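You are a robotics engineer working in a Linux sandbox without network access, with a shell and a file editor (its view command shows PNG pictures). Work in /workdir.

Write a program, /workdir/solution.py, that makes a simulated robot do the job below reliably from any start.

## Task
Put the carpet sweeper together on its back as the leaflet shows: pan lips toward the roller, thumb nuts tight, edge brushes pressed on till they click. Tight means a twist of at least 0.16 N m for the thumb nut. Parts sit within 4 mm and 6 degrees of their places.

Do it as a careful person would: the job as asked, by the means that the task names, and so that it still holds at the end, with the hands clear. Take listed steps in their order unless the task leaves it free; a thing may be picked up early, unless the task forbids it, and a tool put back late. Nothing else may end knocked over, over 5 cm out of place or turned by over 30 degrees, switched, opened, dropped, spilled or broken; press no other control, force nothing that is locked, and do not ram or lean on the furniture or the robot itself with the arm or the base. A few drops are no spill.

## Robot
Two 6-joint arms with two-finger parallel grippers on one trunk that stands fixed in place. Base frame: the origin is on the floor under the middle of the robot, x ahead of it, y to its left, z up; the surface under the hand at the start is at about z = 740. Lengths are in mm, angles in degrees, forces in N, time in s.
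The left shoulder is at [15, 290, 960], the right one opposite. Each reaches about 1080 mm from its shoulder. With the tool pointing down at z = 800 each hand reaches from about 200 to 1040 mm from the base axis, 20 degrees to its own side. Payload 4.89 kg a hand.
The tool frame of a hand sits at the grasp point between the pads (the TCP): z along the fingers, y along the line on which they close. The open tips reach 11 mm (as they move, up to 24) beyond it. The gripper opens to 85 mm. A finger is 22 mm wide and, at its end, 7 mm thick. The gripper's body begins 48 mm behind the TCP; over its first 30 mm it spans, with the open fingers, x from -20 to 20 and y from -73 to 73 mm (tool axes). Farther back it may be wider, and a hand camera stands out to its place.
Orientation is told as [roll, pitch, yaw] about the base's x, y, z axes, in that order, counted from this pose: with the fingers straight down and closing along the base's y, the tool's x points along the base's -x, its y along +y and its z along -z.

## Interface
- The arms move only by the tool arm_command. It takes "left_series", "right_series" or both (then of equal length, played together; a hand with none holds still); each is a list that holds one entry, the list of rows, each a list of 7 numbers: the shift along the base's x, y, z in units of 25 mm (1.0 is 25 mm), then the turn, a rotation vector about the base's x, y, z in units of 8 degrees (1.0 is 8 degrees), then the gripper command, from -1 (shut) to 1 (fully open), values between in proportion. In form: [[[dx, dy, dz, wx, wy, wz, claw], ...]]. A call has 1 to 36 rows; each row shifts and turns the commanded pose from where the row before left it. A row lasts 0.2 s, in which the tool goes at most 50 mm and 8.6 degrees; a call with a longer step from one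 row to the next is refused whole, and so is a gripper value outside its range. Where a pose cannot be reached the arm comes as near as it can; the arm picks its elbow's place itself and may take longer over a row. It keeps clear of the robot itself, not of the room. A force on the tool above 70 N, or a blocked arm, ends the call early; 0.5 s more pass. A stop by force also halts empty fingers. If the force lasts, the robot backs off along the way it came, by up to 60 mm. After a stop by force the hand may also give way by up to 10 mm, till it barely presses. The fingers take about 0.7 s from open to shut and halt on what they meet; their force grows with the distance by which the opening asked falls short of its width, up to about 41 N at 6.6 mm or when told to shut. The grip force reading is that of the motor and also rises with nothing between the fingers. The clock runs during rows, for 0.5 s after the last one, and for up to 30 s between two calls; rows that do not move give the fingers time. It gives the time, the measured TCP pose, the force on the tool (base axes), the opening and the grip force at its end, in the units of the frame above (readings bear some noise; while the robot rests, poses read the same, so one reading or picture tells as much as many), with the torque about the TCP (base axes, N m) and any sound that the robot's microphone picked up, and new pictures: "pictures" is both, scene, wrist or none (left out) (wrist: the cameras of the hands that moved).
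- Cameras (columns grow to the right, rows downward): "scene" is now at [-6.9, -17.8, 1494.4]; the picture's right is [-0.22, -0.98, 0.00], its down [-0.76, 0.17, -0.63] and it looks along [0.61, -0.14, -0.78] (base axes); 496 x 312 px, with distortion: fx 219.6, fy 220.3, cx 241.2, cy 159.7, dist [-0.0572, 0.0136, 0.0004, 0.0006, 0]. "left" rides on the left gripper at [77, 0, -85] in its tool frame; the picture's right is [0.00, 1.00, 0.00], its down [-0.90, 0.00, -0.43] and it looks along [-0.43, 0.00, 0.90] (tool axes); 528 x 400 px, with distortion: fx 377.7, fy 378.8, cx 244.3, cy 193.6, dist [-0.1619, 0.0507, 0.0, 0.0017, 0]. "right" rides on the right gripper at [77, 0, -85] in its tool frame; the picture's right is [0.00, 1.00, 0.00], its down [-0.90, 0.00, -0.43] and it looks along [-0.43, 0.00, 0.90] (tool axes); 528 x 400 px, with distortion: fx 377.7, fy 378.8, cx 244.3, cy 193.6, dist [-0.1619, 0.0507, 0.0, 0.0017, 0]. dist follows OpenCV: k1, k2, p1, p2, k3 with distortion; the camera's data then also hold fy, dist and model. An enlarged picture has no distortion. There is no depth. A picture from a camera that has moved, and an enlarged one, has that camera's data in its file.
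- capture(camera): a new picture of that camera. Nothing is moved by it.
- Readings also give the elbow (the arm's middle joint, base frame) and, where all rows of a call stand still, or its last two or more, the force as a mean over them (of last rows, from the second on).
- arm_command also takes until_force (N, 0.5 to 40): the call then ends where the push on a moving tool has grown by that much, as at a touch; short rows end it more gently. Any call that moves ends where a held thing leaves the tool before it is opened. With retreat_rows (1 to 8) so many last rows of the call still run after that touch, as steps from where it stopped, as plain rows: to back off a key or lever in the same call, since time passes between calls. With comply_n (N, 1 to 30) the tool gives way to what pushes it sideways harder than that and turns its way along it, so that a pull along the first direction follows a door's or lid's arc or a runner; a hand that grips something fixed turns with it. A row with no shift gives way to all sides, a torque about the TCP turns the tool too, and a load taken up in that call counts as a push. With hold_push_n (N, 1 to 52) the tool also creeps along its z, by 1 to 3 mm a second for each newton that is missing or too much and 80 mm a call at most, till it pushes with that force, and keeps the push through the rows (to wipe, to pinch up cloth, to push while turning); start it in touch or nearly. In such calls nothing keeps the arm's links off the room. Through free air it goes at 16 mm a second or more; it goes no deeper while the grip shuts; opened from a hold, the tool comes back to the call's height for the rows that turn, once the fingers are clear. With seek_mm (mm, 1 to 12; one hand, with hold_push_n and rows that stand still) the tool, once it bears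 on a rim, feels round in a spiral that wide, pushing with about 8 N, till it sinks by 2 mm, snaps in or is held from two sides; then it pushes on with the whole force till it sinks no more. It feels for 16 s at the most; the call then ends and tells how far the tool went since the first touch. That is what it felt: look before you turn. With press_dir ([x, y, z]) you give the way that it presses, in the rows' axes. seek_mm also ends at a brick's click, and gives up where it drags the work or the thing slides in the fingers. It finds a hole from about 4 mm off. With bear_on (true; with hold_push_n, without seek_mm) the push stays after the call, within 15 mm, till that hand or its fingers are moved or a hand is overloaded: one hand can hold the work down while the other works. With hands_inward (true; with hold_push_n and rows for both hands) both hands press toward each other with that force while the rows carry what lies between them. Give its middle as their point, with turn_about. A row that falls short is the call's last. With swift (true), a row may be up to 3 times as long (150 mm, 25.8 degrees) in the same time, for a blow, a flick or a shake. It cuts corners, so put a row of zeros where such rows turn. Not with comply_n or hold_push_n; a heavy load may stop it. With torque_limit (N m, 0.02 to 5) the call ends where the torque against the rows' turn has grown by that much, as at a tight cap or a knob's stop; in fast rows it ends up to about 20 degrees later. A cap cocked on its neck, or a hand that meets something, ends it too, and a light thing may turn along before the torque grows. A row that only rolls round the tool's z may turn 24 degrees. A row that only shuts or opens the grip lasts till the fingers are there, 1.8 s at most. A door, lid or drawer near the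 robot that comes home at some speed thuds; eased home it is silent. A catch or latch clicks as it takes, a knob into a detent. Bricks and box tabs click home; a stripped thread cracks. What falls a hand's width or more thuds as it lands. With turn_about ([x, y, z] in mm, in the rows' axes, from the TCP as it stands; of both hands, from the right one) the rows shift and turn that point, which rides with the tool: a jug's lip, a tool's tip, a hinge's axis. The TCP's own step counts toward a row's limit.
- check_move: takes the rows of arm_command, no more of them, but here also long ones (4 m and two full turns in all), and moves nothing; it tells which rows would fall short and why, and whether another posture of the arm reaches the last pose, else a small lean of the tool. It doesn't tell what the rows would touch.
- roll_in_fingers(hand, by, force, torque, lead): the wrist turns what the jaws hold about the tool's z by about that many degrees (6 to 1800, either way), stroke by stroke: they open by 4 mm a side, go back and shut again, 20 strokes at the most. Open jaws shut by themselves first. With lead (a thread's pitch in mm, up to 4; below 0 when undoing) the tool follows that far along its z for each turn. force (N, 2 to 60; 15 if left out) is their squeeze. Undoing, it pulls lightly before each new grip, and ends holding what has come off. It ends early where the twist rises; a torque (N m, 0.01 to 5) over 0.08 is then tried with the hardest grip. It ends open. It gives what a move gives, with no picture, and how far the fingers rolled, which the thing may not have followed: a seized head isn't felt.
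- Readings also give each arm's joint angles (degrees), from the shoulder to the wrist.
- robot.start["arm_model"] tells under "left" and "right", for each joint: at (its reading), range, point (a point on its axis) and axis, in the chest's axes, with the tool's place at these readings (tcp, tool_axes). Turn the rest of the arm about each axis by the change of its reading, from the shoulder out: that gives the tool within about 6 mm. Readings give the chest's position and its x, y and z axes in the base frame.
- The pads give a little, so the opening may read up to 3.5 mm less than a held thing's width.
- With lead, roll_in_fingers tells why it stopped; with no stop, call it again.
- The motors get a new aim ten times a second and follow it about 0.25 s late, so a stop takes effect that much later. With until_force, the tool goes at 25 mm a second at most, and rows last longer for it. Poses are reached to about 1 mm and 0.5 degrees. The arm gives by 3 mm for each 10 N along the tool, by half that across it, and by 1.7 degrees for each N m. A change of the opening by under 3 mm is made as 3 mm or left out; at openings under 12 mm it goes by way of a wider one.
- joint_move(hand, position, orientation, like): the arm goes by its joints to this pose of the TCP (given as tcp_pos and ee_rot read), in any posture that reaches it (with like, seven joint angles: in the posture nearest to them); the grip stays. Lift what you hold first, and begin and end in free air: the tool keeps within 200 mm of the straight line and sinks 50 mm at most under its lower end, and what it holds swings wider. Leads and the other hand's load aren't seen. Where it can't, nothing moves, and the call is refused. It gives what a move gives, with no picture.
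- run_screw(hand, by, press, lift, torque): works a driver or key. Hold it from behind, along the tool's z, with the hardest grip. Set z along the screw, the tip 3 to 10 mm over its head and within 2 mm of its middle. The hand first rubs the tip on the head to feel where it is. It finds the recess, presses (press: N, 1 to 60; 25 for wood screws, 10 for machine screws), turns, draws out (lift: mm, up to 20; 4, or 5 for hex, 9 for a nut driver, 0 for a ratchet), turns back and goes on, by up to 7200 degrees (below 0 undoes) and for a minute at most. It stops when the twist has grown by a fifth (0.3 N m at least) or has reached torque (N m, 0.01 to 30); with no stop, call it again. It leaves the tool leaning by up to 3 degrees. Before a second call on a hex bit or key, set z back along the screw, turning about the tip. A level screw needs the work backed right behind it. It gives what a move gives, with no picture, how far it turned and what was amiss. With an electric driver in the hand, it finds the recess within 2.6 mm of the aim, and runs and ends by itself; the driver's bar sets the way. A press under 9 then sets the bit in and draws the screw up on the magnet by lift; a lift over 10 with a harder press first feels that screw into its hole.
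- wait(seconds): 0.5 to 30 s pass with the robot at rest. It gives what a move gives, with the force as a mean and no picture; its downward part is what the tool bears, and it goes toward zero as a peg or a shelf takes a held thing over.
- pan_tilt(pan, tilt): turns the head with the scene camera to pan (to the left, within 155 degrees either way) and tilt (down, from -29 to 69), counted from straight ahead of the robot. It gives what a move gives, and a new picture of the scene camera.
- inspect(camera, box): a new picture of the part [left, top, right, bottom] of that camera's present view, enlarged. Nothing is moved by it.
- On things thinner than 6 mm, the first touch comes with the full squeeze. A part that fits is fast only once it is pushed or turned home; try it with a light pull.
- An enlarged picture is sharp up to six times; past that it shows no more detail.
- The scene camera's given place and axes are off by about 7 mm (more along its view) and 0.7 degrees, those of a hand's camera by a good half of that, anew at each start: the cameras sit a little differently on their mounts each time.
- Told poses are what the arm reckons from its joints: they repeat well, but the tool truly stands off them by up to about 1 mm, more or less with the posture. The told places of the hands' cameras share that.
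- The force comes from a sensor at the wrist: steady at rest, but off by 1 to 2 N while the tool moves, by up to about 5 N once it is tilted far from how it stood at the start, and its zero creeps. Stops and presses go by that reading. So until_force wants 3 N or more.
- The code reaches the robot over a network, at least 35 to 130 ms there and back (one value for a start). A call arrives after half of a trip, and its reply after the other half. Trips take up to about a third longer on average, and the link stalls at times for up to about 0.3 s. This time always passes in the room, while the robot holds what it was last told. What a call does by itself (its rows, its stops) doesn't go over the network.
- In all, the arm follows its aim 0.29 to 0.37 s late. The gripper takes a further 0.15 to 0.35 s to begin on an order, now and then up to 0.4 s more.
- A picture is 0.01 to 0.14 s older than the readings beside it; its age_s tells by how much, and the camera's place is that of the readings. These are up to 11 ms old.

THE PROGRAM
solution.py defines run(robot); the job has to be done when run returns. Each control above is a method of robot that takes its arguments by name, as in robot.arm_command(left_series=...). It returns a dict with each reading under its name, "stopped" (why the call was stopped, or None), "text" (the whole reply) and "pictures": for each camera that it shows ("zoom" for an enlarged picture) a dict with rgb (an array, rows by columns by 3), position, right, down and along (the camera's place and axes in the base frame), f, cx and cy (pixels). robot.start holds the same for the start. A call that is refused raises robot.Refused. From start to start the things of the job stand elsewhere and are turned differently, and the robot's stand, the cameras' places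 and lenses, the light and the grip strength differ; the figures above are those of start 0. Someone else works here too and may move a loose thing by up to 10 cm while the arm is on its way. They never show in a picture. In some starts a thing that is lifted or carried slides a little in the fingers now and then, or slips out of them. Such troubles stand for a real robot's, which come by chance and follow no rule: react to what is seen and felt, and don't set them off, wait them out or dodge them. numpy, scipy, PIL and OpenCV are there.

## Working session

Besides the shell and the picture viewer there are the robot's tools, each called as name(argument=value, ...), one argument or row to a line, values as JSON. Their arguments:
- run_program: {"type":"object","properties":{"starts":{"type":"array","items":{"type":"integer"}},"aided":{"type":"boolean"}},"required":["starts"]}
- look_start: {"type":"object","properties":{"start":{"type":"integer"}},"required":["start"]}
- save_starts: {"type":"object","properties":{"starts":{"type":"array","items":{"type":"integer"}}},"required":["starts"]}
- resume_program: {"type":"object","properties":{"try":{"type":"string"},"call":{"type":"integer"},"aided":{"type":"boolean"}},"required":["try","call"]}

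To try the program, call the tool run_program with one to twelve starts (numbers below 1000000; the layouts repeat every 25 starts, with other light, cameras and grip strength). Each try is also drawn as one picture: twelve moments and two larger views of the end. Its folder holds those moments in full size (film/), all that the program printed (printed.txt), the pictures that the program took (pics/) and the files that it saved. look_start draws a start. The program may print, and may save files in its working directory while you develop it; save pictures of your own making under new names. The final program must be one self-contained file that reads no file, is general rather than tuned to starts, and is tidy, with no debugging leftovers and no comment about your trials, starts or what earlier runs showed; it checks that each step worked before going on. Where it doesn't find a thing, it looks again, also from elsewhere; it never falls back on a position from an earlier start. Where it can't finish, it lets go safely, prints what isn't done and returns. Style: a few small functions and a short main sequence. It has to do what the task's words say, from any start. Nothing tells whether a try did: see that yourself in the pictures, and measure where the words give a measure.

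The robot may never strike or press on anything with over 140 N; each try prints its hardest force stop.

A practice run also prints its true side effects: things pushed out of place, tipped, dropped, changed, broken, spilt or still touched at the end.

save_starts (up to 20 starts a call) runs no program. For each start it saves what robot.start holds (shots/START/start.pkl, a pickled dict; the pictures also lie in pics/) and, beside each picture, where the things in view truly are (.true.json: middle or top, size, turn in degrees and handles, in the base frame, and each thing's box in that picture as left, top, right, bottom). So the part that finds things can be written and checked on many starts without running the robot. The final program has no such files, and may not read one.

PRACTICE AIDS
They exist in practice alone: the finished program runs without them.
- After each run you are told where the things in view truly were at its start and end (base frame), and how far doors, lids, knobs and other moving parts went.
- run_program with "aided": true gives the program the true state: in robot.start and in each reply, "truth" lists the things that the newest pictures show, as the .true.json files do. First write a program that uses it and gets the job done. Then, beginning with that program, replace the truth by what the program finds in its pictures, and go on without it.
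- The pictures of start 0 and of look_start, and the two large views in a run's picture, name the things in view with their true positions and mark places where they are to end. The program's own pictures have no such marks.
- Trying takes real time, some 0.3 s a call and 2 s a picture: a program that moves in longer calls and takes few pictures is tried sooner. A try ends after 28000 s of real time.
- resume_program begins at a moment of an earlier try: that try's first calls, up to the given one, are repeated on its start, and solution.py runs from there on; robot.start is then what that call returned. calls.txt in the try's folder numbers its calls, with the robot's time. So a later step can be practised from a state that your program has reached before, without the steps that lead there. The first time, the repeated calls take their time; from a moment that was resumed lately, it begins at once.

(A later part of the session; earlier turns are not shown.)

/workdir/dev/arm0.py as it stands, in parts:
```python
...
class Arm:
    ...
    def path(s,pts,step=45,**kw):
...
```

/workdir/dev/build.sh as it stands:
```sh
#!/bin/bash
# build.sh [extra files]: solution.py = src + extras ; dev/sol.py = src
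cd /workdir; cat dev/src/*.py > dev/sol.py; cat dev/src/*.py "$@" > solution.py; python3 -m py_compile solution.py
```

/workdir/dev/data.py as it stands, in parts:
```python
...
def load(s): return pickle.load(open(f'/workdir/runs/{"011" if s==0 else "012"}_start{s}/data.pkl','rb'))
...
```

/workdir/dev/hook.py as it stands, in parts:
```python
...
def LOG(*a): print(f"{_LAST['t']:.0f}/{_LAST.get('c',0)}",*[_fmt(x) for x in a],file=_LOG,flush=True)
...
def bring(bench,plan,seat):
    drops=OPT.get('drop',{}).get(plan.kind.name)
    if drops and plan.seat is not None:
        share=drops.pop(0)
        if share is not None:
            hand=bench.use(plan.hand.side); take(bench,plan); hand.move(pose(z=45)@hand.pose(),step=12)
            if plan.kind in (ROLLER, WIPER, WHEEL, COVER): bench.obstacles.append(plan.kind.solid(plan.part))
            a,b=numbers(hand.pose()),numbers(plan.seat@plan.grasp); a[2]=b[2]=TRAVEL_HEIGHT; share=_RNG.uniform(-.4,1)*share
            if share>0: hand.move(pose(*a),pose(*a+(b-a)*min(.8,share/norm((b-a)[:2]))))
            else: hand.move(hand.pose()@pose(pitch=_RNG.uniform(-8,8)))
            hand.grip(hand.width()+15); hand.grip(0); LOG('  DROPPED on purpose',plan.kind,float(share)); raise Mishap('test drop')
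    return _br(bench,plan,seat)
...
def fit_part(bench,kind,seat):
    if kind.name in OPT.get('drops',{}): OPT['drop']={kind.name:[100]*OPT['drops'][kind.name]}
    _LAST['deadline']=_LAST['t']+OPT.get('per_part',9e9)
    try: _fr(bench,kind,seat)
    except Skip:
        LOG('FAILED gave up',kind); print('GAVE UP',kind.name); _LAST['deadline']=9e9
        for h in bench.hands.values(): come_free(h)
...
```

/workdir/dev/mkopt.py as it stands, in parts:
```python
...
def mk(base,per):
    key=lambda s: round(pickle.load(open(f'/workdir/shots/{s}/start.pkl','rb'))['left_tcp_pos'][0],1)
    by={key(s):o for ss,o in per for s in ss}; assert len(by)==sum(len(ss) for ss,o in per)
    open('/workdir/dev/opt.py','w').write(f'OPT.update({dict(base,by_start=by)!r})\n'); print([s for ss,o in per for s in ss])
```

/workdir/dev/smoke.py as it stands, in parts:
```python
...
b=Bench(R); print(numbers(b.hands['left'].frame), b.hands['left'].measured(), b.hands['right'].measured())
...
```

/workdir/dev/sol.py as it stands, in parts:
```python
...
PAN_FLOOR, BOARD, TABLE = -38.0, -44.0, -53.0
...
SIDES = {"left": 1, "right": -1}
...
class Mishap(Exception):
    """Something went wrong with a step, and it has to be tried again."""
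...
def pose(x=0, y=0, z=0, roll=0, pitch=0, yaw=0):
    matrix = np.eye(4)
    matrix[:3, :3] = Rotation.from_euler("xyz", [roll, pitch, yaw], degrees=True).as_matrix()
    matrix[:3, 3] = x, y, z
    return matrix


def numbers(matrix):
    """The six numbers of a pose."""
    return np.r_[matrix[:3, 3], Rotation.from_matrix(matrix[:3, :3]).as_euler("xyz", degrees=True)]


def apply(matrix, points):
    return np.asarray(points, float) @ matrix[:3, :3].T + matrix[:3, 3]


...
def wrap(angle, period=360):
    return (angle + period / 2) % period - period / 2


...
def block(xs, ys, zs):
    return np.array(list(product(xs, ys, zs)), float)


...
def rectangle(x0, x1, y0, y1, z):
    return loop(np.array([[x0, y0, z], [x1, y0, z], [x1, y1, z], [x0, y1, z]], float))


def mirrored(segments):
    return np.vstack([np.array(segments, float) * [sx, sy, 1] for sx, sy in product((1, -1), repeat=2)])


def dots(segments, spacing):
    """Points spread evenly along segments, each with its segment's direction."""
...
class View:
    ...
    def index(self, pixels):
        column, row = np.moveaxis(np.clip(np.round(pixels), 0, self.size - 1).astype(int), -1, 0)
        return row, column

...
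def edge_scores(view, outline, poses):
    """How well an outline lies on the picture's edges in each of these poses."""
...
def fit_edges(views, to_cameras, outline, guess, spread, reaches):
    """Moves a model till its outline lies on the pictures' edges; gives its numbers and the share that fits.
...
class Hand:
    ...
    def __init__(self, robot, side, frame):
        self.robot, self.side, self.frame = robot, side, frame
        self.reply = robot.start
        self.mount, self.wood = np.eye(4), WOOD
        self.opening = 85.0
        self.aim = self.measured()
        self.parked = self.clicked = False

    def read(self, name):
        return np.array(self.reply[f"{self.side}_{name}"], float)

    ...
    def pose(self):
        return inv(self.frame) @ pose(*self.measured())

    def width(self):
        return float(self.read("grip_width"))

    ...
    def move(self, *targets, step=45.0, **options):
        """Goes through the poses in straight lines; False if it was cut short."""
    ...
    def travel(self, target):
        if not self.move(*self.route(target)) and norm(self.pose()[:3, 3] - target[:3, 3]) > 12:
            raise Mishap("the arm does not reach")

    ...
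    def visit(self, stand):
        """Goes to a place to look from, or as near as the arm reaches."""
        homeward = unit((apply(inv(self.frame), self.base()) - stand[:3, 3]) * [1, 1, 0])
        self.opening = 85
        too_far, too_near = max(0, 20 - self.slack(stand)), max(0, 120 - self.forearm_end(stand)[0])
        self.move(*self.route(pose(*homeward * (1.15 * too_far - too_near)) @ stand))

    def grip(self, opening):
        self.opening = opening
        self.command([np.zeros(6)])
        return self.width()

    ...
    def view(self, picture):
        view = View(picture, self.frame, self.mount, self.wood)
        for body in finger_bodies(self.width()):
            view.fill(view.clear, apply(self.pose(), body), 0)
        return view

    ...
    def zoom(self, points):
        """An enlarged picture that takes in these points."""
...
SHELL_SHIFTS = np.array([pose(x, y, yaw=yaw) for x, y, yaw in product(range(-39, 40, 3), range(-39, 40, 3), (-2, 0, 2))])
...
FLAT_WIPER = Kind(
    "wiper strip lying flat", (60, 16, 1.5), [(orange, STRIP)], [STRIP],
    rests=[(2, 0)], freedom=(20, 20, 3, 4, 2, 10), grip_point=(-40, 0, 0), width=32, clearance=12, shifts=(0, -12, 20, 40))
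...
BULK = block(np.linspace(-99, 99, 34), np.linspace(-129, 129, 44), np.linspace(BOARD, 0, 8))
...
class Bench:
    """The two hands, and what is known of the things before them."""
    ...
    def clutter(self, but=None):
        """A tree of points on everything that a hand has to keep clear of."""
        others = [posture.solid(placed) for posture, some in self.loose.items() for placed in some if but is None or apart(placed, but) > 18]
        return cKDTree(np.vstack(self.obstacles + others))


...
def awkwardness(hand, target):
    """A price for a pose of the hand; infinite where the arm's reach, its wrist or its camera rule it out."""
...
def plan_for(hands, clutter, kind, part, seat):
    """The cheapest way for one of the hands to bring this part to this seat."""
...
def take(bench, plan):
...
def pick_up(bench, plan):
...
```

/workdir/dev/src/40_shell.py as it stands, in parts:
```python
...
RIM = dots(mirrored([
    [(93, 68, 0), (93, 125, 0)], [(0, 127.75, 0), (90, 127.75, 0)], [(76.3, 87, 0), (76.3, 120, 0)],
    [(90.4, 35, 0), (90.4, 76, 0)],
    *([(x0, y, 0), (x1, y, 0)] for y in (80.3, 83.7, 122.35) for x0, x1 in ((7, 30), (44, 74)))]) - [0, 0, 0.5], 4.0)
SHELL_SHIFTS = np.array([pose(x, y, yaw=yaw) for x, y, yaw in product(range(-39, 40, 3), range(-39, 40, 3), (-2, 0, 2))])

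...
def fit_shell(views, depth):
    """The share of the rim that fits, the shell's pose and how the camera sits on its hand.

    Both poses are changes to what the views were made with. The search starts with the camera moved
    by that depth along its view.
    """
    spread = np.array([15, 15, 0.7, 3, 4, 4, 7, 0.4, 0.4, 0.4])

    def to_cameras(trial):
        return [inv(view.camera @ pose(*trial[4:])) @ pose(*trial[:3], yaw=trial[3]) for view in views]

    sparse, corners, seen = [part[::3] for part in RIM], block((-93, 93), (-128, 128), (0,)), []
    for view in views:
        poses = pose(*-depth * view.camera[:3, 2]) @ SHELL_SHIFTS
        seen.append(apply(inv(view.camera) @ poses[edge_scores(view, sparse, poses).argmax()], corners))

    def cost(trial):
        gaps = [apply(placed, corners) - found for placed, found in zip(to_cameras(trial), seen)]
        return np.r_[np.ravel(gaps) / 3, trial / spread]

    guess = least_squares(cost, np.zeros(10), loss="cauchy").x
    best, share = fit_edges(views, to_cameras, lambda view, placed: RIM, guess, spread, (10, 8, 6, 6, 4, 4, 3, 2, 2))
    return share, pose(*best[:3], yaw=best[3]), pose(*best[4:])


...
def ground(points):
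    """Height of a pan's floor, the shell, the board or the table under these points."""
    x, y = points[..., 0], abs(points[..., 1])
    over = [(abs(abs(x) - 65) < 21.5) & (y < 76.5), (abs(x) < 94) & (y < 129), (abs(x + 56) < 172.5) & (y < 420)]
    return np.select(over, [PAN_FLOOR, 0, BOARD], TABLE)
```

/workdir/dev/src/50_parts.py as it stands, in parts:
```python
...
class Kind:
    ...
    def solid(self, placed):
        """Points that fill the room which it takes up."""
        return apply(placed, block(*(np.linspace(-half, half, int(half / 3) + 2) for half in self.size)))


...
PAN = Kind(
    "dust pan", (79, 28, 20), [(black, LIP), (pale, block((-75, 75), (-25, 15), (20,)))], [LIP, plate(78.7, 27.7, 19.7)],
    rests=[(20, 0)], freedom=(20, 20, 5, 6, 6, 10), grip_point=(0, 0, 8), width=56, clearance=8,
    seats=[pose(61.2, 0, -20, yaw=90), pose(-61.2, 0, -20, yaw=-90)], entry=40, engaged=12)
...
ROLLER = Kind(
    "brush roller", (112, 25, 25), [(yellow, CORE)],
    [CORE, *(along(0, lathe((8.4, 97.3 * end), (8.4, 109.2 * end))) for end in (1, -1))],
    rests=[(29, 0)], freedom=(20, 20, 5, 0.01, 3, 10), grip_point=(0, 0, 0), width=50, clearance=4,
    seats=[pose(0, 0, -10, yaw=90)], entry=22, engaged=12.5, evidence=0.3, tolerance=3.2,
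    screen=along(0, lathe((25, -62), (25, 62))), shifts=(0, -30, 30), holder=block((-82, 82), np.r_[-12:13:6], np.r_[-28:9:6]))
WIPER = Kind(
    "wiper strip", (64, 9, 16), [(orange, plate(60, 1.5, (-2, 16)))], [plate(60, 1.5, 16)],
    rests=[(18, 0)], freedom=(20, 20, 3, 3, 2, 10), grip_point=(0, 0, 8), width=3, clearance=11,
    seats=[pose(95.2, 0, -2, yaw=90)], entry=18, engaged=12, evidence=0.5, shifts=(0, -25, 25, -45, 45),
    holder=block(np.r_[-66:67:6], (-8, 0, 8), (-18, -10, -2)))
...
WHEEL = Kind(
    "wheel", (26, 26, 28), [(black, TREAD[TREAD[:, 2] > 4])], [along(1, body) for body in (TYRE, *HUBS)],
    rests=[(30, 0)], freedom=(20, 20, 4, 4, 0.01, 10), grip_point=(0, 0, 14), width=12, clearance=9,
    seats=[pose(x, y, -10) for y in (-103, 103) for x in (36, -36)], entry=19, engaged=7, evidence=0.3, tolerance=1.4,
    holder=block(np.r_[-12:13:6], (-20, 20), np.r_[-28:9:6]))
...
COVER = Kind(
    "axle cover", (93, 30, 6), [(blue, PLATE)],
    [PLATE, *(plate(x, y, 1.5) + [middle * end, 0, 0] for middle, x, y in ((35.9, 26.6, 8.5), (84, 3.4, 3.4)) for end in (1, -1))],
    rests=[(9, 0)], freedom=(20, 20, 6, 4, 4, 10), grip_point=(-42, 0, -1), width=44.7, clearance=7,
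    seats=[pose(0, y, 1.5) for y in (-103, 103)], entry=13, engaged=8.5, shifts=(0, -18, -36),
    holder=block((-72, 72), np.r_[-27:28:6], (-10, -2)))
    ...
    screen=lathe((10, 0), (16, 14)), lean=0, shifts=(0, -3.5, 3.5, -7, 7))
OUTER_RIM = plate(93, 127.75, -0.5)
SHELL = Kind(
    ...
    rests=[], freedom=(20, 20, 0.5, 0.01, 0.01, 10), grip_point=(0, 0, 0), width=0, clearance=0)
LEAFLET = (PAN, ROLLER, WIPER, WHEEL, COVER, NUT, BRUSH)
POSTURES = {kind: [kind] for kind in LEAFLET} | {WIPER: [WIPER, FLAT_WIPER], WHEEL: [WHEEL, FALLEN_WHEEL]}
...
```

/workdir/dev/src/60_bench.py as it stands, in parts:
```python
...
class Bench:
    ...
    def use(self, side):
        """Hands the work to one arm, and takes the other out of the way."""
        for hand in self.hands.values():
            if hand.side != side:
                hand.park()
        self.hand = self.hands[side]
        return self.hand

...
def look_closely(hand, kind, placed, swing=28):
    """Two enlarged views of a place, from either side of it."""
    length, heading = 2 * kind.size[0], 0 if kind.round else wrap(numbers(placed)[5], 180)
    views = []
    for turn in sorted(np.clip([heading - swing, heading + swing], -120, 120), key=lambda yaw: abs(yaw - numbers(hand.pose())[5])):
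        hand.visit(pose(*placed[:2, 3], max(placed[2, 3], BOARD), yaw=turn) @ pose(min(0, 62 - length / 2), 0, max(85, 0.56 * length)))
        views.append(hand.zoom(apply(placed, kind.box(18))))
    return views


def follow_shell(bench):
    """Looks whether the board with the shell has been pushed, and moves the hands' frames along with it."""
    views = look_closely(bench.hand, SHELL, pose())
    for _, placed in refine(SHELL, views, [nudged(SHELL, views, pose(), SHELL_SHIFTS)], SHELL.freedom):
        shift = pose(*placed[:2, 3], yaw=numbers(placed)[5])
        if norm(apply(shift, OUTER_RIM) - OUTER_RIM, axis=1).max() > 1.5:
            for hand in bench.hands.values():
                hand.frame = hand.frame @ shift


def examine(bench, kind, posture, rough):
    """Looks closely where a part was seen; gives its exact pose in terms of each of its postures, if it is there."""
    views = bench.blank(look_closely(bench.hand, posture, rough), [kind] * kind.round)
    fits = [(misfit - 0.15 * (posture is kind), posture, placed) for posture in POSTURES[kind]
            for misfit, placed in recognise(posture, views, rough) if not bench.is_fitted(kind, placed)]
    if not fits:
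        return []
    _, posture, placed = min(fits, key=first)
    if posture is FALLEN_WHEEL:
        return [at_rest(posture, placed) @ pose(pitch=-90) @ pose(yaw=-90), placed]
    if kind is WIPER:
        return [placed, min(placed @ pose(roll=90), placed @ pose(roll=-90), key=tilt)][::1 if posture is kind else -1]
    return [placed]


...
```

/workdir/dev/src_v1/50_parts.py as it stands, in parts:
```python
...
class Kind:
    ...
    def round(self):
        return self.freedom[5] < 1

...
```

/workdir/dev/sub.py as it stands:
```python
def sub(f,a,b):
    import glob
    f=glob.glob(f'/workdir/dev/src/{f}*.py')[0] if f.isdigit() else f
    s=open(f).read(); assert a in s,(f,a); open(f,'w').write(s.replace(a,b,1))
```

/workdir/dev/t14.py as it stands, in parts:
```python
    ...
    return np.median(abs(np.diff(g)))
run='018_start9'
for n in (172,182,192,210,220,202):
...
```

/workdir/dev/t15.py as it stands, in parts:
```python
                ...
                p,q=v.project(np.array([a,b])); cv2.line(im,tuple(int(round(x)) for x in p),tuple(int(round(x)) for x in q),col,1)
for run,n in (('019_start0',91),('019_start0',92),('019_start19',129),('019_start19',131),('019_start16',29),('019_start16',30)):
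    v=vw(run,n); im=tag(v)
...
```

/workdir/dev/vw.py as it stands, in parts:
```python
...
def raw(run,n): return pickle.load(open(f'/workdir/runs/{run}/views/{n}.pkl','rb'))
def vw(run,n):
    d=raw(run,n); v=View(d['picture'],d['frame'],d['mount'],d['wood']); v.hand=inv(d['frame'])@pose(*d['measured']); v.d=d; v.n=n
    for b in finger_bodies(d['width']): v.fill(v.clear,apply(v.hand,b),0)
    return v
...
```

```bash
cd /workdir/dev; cat > t16.py <<'E'
from vw import *
import glob,os,time
E=[[(30,135,-13),(30,159,-13)],[(58,135,-13),(58,159,-13)],[(32,161,-13),(56,161,-13)]]
C=[*rectangle(0,93,80.65,125.35,2.6)[:3],*rectangle(9.3,62.5,94.5,111.5,2.6)]
A=dots(mirrored(C),3.0); B=dots(mirrored(C+E),3.0)
for run,n0 in (('018_start18',90),('018_start9',150),('019_start13',50),('019_start7',50),('019_start1',70)):
    ns=sorted(int(os.path.basename(f)[:-4]) for f in glob.glob(f'/workdir/runs/{run}/views/*.pkl'))
    good=[]
    for n in ns[n0:]:
        d=raw(run,n); h=inv(d['frame'])@pose(*d['measured'])
        if h[2,3]>170 and abs(h[0,3]+50)<55 and abs(h[1,3])<100: good.append(n)
    for n in good[:5]:
        views=[vw(run,n)]; o=[]
        for M in (A,B):
            guess=SHELL_SHIFTS[sum(edge_scores(v,M,SHELL_SHIFTS) for v in views).argmax()]
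            best,share=fit_edges(views,lambda t:[inv(v.camera)@guess@pose(*t) for v in views],lambda v,p:M,np.zeros(6),(20,20,.01,.01,.01,10),(4,3,2,2))
            o+=[round(share,2),numbers(guess@pose(*best))[[0,1,5]]]
        print(run,n,*o)
E
python3 t16.py; grep -c "rectangle" sol.py
```

```text
018_start9 152 0.57 [0.3 0.1 0. ] 0.62 [ 0.8  0.1 -0. ]
018_start9 168 0.64 [ 0.7 -0.   0.1] 0.63 [ 0.7 -0.   0. ]
018_start9 205 0.55 [ 0.5  0.4 -0. ] 0.56 [ 0.6  0.3 -0.1]
018_start9 214 0.71 [ 0.   0.2 -0.1] 0.68 [-0.   0.2 -0.1]
018_start9 256 0.56 [ 0.   0.5 -0.2] 0.54 [ 0.2  0.6 -0.3]
019_start13 76 0.35 [0.  0.4 0. ] 0.42 [0.  0.2 0. ]
019_start13 86 0.5 [0.3 0.6 0. ] 0.5 [ 0.3  0.6 -0. ]
019_start13 104 0.47 [0.8 0.6 0. ] 0.51 [0.8 0.5 0. ]
019_start13 142 0.35 [ 1.   0.3 -0.2] 0.41 [ 0.8  0.1 -0.2]
019_start7 79 0.51 [ 0.5 -0.1 -0.1] 0.52 [ 0.4 -0.3 -0.1]
019_start7 90 0.57 [ 0.6 -0.   0. ] 0.57 [ 0.6 -0.   0. ]
019_start7 146 0.47 [0.6 0.2 0.1] 0.47 [0.4 0.1 0.1]
019_start1 78 0.6 [-0.1 -0.5  0.2] 0.61 [-0.  -0.6  0.1]
019_start1 122 0.64 [-0.2 -0.6  0.3] 0.66 [-0.1 -0.6  0.3]
019_start1 139 0.78 [ 0.  -0.1 -0. ] 0.75 [ 0.1 -0.1  0. ]
019_start1 163 0.66 [0.3 0.  0.2] 0.66 [0.3 0.  0.1]
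1
```

```bash
cd /workdir/dev; python3 - <<'E'
from sub import sub
import re
s=open('src/50_parts.py').read(); i=s.index('OUTER_RIM = '); j=s.index('LEAFLET = (PAN'); open('src/50_parts.py','w').write(s[:i]+s[j:])
s=open('src/60_bench.py').read(); i=s.index('def follow_shell'); j=s.index('def examine')
open('src/60_bench.py','w').write(s[:i]+'''def follow_shell(bench):
    """Looks whether the board with the shell has been pushed, and moves the hands' frames along with it."""
    edges, views = COVERED_RIM if len(bench.fitted[COVER]) == 2 else RIM, []
    for yaw in (-30, 30):
        bench.hand.visit(pose(yaw=yaw) @ pose(-60, 0, 170))
        views.append(bench.hand.zoom(1.1 * RIM_CORNERS))
    guess = SHELL_SHIFTS[np.argmax(sum(edge_scores(view, edges, SHELL_SHIFTS) for view in views))]
    (x, y, yaw), share = fit_edges(views, lambda trial: [inv(view.camera) @ guess @ pose(*trial[:2], yaw=trial[2]) for view in views],
                                   lambda view, placed: edges, np.zeros(3), (20, 20, 10), (6, 4, 3, 2, 2))
    shift = guess @ pose(x, y, yaw=yaw)
    if share > 0.33 and norm(apply(shift, RIM_CORNERS) - RIM_CORNERS, axis=1).max() > 1.8:
        for hand in bench.hands.values():
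            hand.frame = hand.frame @ shift


'''+s[j:])
sub('40','''SHELL_SHIFTS = np''','''COVERED_RIM = dots(mirrored([*rectangle(0, 93, 80.65, 125.35, 2.6)[:3], *rectangle(9.3, 62.5, 94.5, 111.5, 2.6)]), 3.0)
RIM_CORNERS = block((-93, 93), (-128, 128), (0,))
SHELL_SHIFTS = np''')
sub('40','''    sparse, corners, seen = [part[::3] for part in RIM], block((-93, 93), (-128, 128), (0,)), []
''','''    sparse, seen = [part[::3] for part in RIM], []
''')
sub('40','argmax()], corners))','argmax()], RIM_CORNERS))')
sub('40','apply(placed, corners) - found','apply(placed, RIM_CORNERS) - found')
sub('60','''    length, heading = 2 * kind.size[0], 0 if kind.round else wrap(numbers(placed)[5], 180)
''','''    length, heading = 2 * kind.size[0], wrap(numbers(placed)[5], 180)
    if kind.round:
        heading = 90 * np.sign(placed[1, 3]) * (ground(placed[:3, 3]) == PAN_FLOOR)
''')
h=open('hook.py').read()
h=h.replace('''hand=bench.use(plan.hand.side); take(bench,plan); hand.move(pose(z=45)@hand.pose(),step=12)
            if plan.kind in (ROLLER, WIPER, WHEEL, COVER): bench.obstacles.append(plan.kind.solid(plan.part))
''','''pick_up(bench,plan); hand=plan.hand
            if isinstance(share,(tuple,list)):
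                hand.travel(pose(*share)@plan.grasp@pose(yaw=-numbers(plan.grasp)[5])); hand.grip(hand.width()+15); hand.move(pose(z=50)@hand.pose()); LOG('  DROPPED on purpose',plan.kind,share); raise Mishap('test drop')
''')
h=h.replace("OPT['drop']={kind.name:[100]*OPT['drops'][kind.name]}","n=OPT['drops'][kind.name]; OPT['drop']={kind.name:[100]*n if isinstance(n,int) else n[:1]}; isinstance(n,list) and n and n.pop(0)")
h+='''
_fsh=follow_shell
def follow_shell(b):
    f=b.hand.frame; _fe=fit_edges; got=[]
    def spy(*a): r=_fe(*a); got.append(r); return r
    globals()['fit_edges']=spy
    try: _fsh(b)
    finally: globals()['fit_edges']=_fe
    LOG('  follow_shell',f"v{_LAST['n']}",got[0][0],float(got[0][1]),'applied',inv(f)@b.hand.frame)
_dr=drag_out
def drag_out(b,k,p):
    LOG('  drag_out',k,p); _dr(b,k,p)
'''
open('hook.py','w').write(h)
E
cat mkopt.py; cat smoke.py | head -30; ./build.sh dev/hook.py dev/opt.py
```

```text
import pickle
def mk(base,per):
    key=lambda s: round(pickle.load(open(f'/workdir/shots/{s}/start.pkl','rb'))['left_tcp_pos'][0],1)
    by={key(s):o for ss,o in per for s in ss}; assert len(by)==sum(len(ss) for ss,o in per)
    open('/workdir/dev/opt.py','w').write(f'OPT.update({dict(base,by_start=by)!r})\n'); print([s for ss,o in per for s in ss])
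from vw import *
import pickle,glob,time
st=pickle.load(open(sorted(glob.glob('/workdir/shots/*/start.pkl'))[0],'rb'))
class R: start=st
b=Bench(R); print(numbers(b.hands['left'].frame), b.hands['left'].measured(), b.hands['right'].measured())
def show(k,P,seat):
    t=time.time(); p=plan_for(b.hands.values(),b.clutter(but=P),k,P,seat)
    print(k.name,round(p.cost,1),p.hand.side,None if p.grasp is None else (numbers(p.grasp),numbers(p.part@p.grasp),upright(k,p.grasp)[1],numbers(upright(k,p.grasp)[0]@inv(p.grasp))),p.seat is not None,round(time.time()-t,2))
show(NUT,pose(-150,20,-38),NUT.seats[0]); show(NUT,pose(-239,20,-47),NUT.seats[0]); show(NUT,pose(-235,20,-42,pitch=-35),NUT.seats[0]); show(NUT,pose(-180,20,-33,pitch=90,yaw=70),NUT.seats[0]); show(NUT,pose(-105,20,-38),NUT.seats[0])
show(BRUSH,pose(-180,20,-30),BRUSH.seats[0]); show(BRUSH,pose(-180,20,-32,pitch=81,yaw=150),BRUSH.seats[0]); show(BRUSH,pose(-241,20,-41,pitch=81,yaw=90),BRUSH.seats[0])
show(FALLEN_WHEEL,pose(0,200,-24.5,pitch=36,yaw=150),WHEEL.seats[0]); show(FLAT_WIPER,pose(-100,-220,-42.5,yaw=70),WIPER.seats[0]); show(WIPER,pose(-150,0,45,roll=45),WIPER.seats[0]); show(WIPER,pose(-150,0,45,roll=-45),WIPER.seats[0]); show(COVER,pose(-160,150,-42.5,yaw=40),COVER.seats[0])
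```

```bash
cd /workdir/dev; python3 - <<'E'
from sub import sub
sub('10','PAN_FLOOR, BOARD, TABLE = -38.0, -44.0, -53.0','BOARD, TABLE = -44.0, -53.0')
sub('40','''    """Height of a pan's floor, the shell, the board or the table under these points."""
    x, y = points[..., 0], abs(points[..., 1])
    over = [(abs(abs(x) - 65) < 21.5) & (y < 76.5), (abs(x) < 94) & (y < 129), (abs(x + 56) < 172.5) & (y < 420)]
    return np.select(over, [PAN_FLOOR, 0, BOARD], TABLE)
''','''    """Height of the table, the board or the shell under these points."""
    x, y = points[..., 0], points[..., 1]
    return np.select([(abs(x) < 94) & (abs(y) < 129), (abs(x + 56) < 172.5) & (abs(y) < 420)], [0, BOARD], TABLE)
''')
sub('50','product(kind.rests, (0, PAN_FLOOR, BOARD, TABLE))','product(kind.rests, (0, BOARD, TABLE))')
sub('60','''BULK = block(np.linspace(-99, 99, 34), np.linspace(-129, 129, 44), np.linspace(BOARD, 0, 8))
FIXTURES = [BULK[ground(BULK) != PAN_FLOOR],
''','''FIXTURES = [block(np.linspace(-99, 99, 34), np.linspace(-129, 129, 44), np.linspace(BOARD, 0, 8)),
''')
sub('80','''    if kind is not PAN:
        bench.obstacles.append(kind.solid(seat))
''','''    bench.obstacles.append(kind.solid(seat))
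''')
sub('60','''    length, heading = 2 * kind.size[0], wrap(numbers(placed)[5], 180)
    if kind.round:
        heading = 90 * np.sign(placed[1, 3]) * (ground(placed[:3, 3]) == PAN_FLOOR)
''','''    length, heading = 2 * kind.size[0], 0 if kind.round else wrap(numbers(placed)[5], 180)
''')
E
./build.sh; cat > t17.py <<'E'
from vw import *
import time
for s,run in ((0,'019_start0'),(4,'019_start4'),(11,'019_start11'),(7,'019_start7'),(13,'019_start13'),(17,'019_start17'),(19,'019_start19')):
    st=pickle.load(open(f'/workdir/shots/{s}/start.pkl','rb'))
    class R: start=st
    b=Bench(R,raw(run,16)['frame']); b.obstacles+=[apply(pose(-187,-299,-26,yaw=90),WIPER.holder),apply(pose(-107,-294,-13,yaw=90),ROLLER.holder)]
    o=[]
    for P in (pose(-135.1,-256.6,-42.5,-5,0,94.6),pose(-139.2,-239.9,-42.7,4.7,0,82.9)):
        p=plan_for(b.hands.values(),b.clutter(but=P),FLAT_WIPER,P,WIPER.seats[0]); held=inv(p.grasp)
        giver=p.hand; taker=[h for h in b.hands.values() if h is not giver][0]
        middle, roll = pose(-150, 0, 45), 45 * SIDES[giver.side]
        G=middle @ pose(roll=-roll) @ pose(*-held[:3, 3])
        fingers = cKDTree(apply(G, block(np.r_[-24:25:4], np.r_[-50:51:5], np.r_[-45:50:5])))
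        q=plan_for([taker], fingers, WIPER, middle @ pose(roll=roll), WIPER.seats[0])
        print(s,round(p.cost),giver.side,numbers(p.grasp),'G',numbers(G),round(awkwardness(giver,G),1),'T',round(q.cost,1),None if q.grasp is None else numbers(q.part@q.grasp),q.seat is not None)
E
python3 t17.py
```

```text
0 143 right [-40.   -0.   21.7   0.    0.    0. ] G [-190.   -15.4   60.4   45.     0.     0. ] 16.9 T 46.7 [-120.8   19.7   64.7  -45.6    8.5   -8.5] True
0 167 right [ 52.   -0.   21.7   0.    0.  180. ] G [-202.   -15.4   60.4   45.     0.     0. ] 16.8 T 43.1 [-145.8   19.7   64.7  -45.6    8.5   -8.5] True
4 145 right [-40.   -0.   21.7   0.    0.    0. ] G [-190.   -15.4   60.4   45.     0.     0. ] 18.3 T 37.6 [-125.    20.1   65.1  -45.     0.     0. ] True
4 168 right [ 52.   -0.   21.7   0.    0.  180. ] G [-202.   -15.4   60.4   45.     0.     0. ] 18.2 T 34.2 [-145.8   19.7   64.7  -45.6    8.5   -8.5] True
11 144 right [-40.   -0.   21.7   0.    0.    0. ] G [-190.   -15.4   60.4   45.     0.     0. ] 18.1 T 37.7 [-125.    20.1   65.1  -45.     0.     0. ] True
11 168 right [ 52.   -0.   21.7   0.    0.  180. ] G [-202.   -15.4   60.4   45.     0.     0. ] 18.0 T 34.3 [-145.8   19.7   64.7  -45.6    8.5   -8.5] True
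7 144 right [-40.   -0.   21.7   0.    0.    0. ] G [-190.   -15.4   60.4   45.     0.     0. ] 17.8 T 58.8 [-120.8   19.7   64.7  -45.6    8.5   -8.5] True
7 167 right [ 52.   -0.   21.7   0.    0.  180. ] G [-202.   -15.4   60.4   45.     0.     0. ] 17.7 T 53.7 [-145.8   19.7   64.7  -45.6    8.5   -8.5] True
13 144 right [-40.   -0.   21.7   0.    0.    0. ] G [-190.   -15.4   60.4   45.     0.     0. ] 17.9 T 78.8 [-116.7   18.8   63.8  -47.6   16.7  -17.5] True
13 168 right [ 52.   -0.   21.7   0.    0.  180. ] G [-202.   -15.4   60.4   45.     0.     0. ] 17.8 T 78.8 [-116.7   18.8   63.8  -47.6   16.7  -17.5] True
17 144 right [-40.   -0.   21.7   0.    0.    0. ] G [-190.   -15.4   60.4   45.     0.     0. ] 18.0 T 148.9 [-125.    20.1   65.1  -45.     0.     0. ] False
17 168 right [ 52.   -0.   21.7   0.    0.  180. ] G [-202.   -15.4   60.4   45.     0.     0. ] 17.9 T 140.0 [-150.    20.1   65.1  -45.     0.     0. ] False
19 145 right [-40.   -0.   21.7   0.    0.    0. ] G [-190.   -15.4   60.4   45.     0.     0. ] 18.6 T 32.8 [-125.    20.1   65.1  -45.     0.     0. ] True
19 168 right [ 52.   -0.   21.7   0.    0.  180. ] G [-202.   -15.4   60.4   45.     0.     0. ] 18.4 T 24.1 [-150.    20.1   65.1  -45.     0.     0. ] True
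```

```bash
cd /workdir/dev; sed -i "s/share=_RNG.uniform(-.4,1)\*share/share=_RNG.uniform(OPT.get('minshare',-.4),1)*share/" hook.py; python3 - <<'E'
from mkopt import mk
mk(dict(screw=False,go_on=True,limit=800,per_part=450),[
((0,4,17,8),dict(kinds=['roller','strip'],drops={'wiper strip':2},minshare=0.2)),
((19,2),dict(kinds=['wheel'],drops={'wheel':[(0,152,-8,25),(26,332,15,45),(30,262,15,-45)]})),
((12,),dict(kinds=['wheel'],drops={'wheel':1})),
((16,1),dict(kinds=['cover'],drops={'axle cover':2},minshare=0.1)),
((11,3),dict(kinds=['pan'],drops={'dust pan':3},minshare=0.2)),
((5,),dict(kinds=['cover','brush'],count={'edge brush':4},drops={'edge brush':[(0,146,-10),(-78,146,-10),(-150,-299,-5,40)]})),
])
E
./build.sh dev/hook.py dev/opt.py
```

```text
[0, 4, 17, 8, 19, 2, 12, 16, 1, 11, 3, 5]
```

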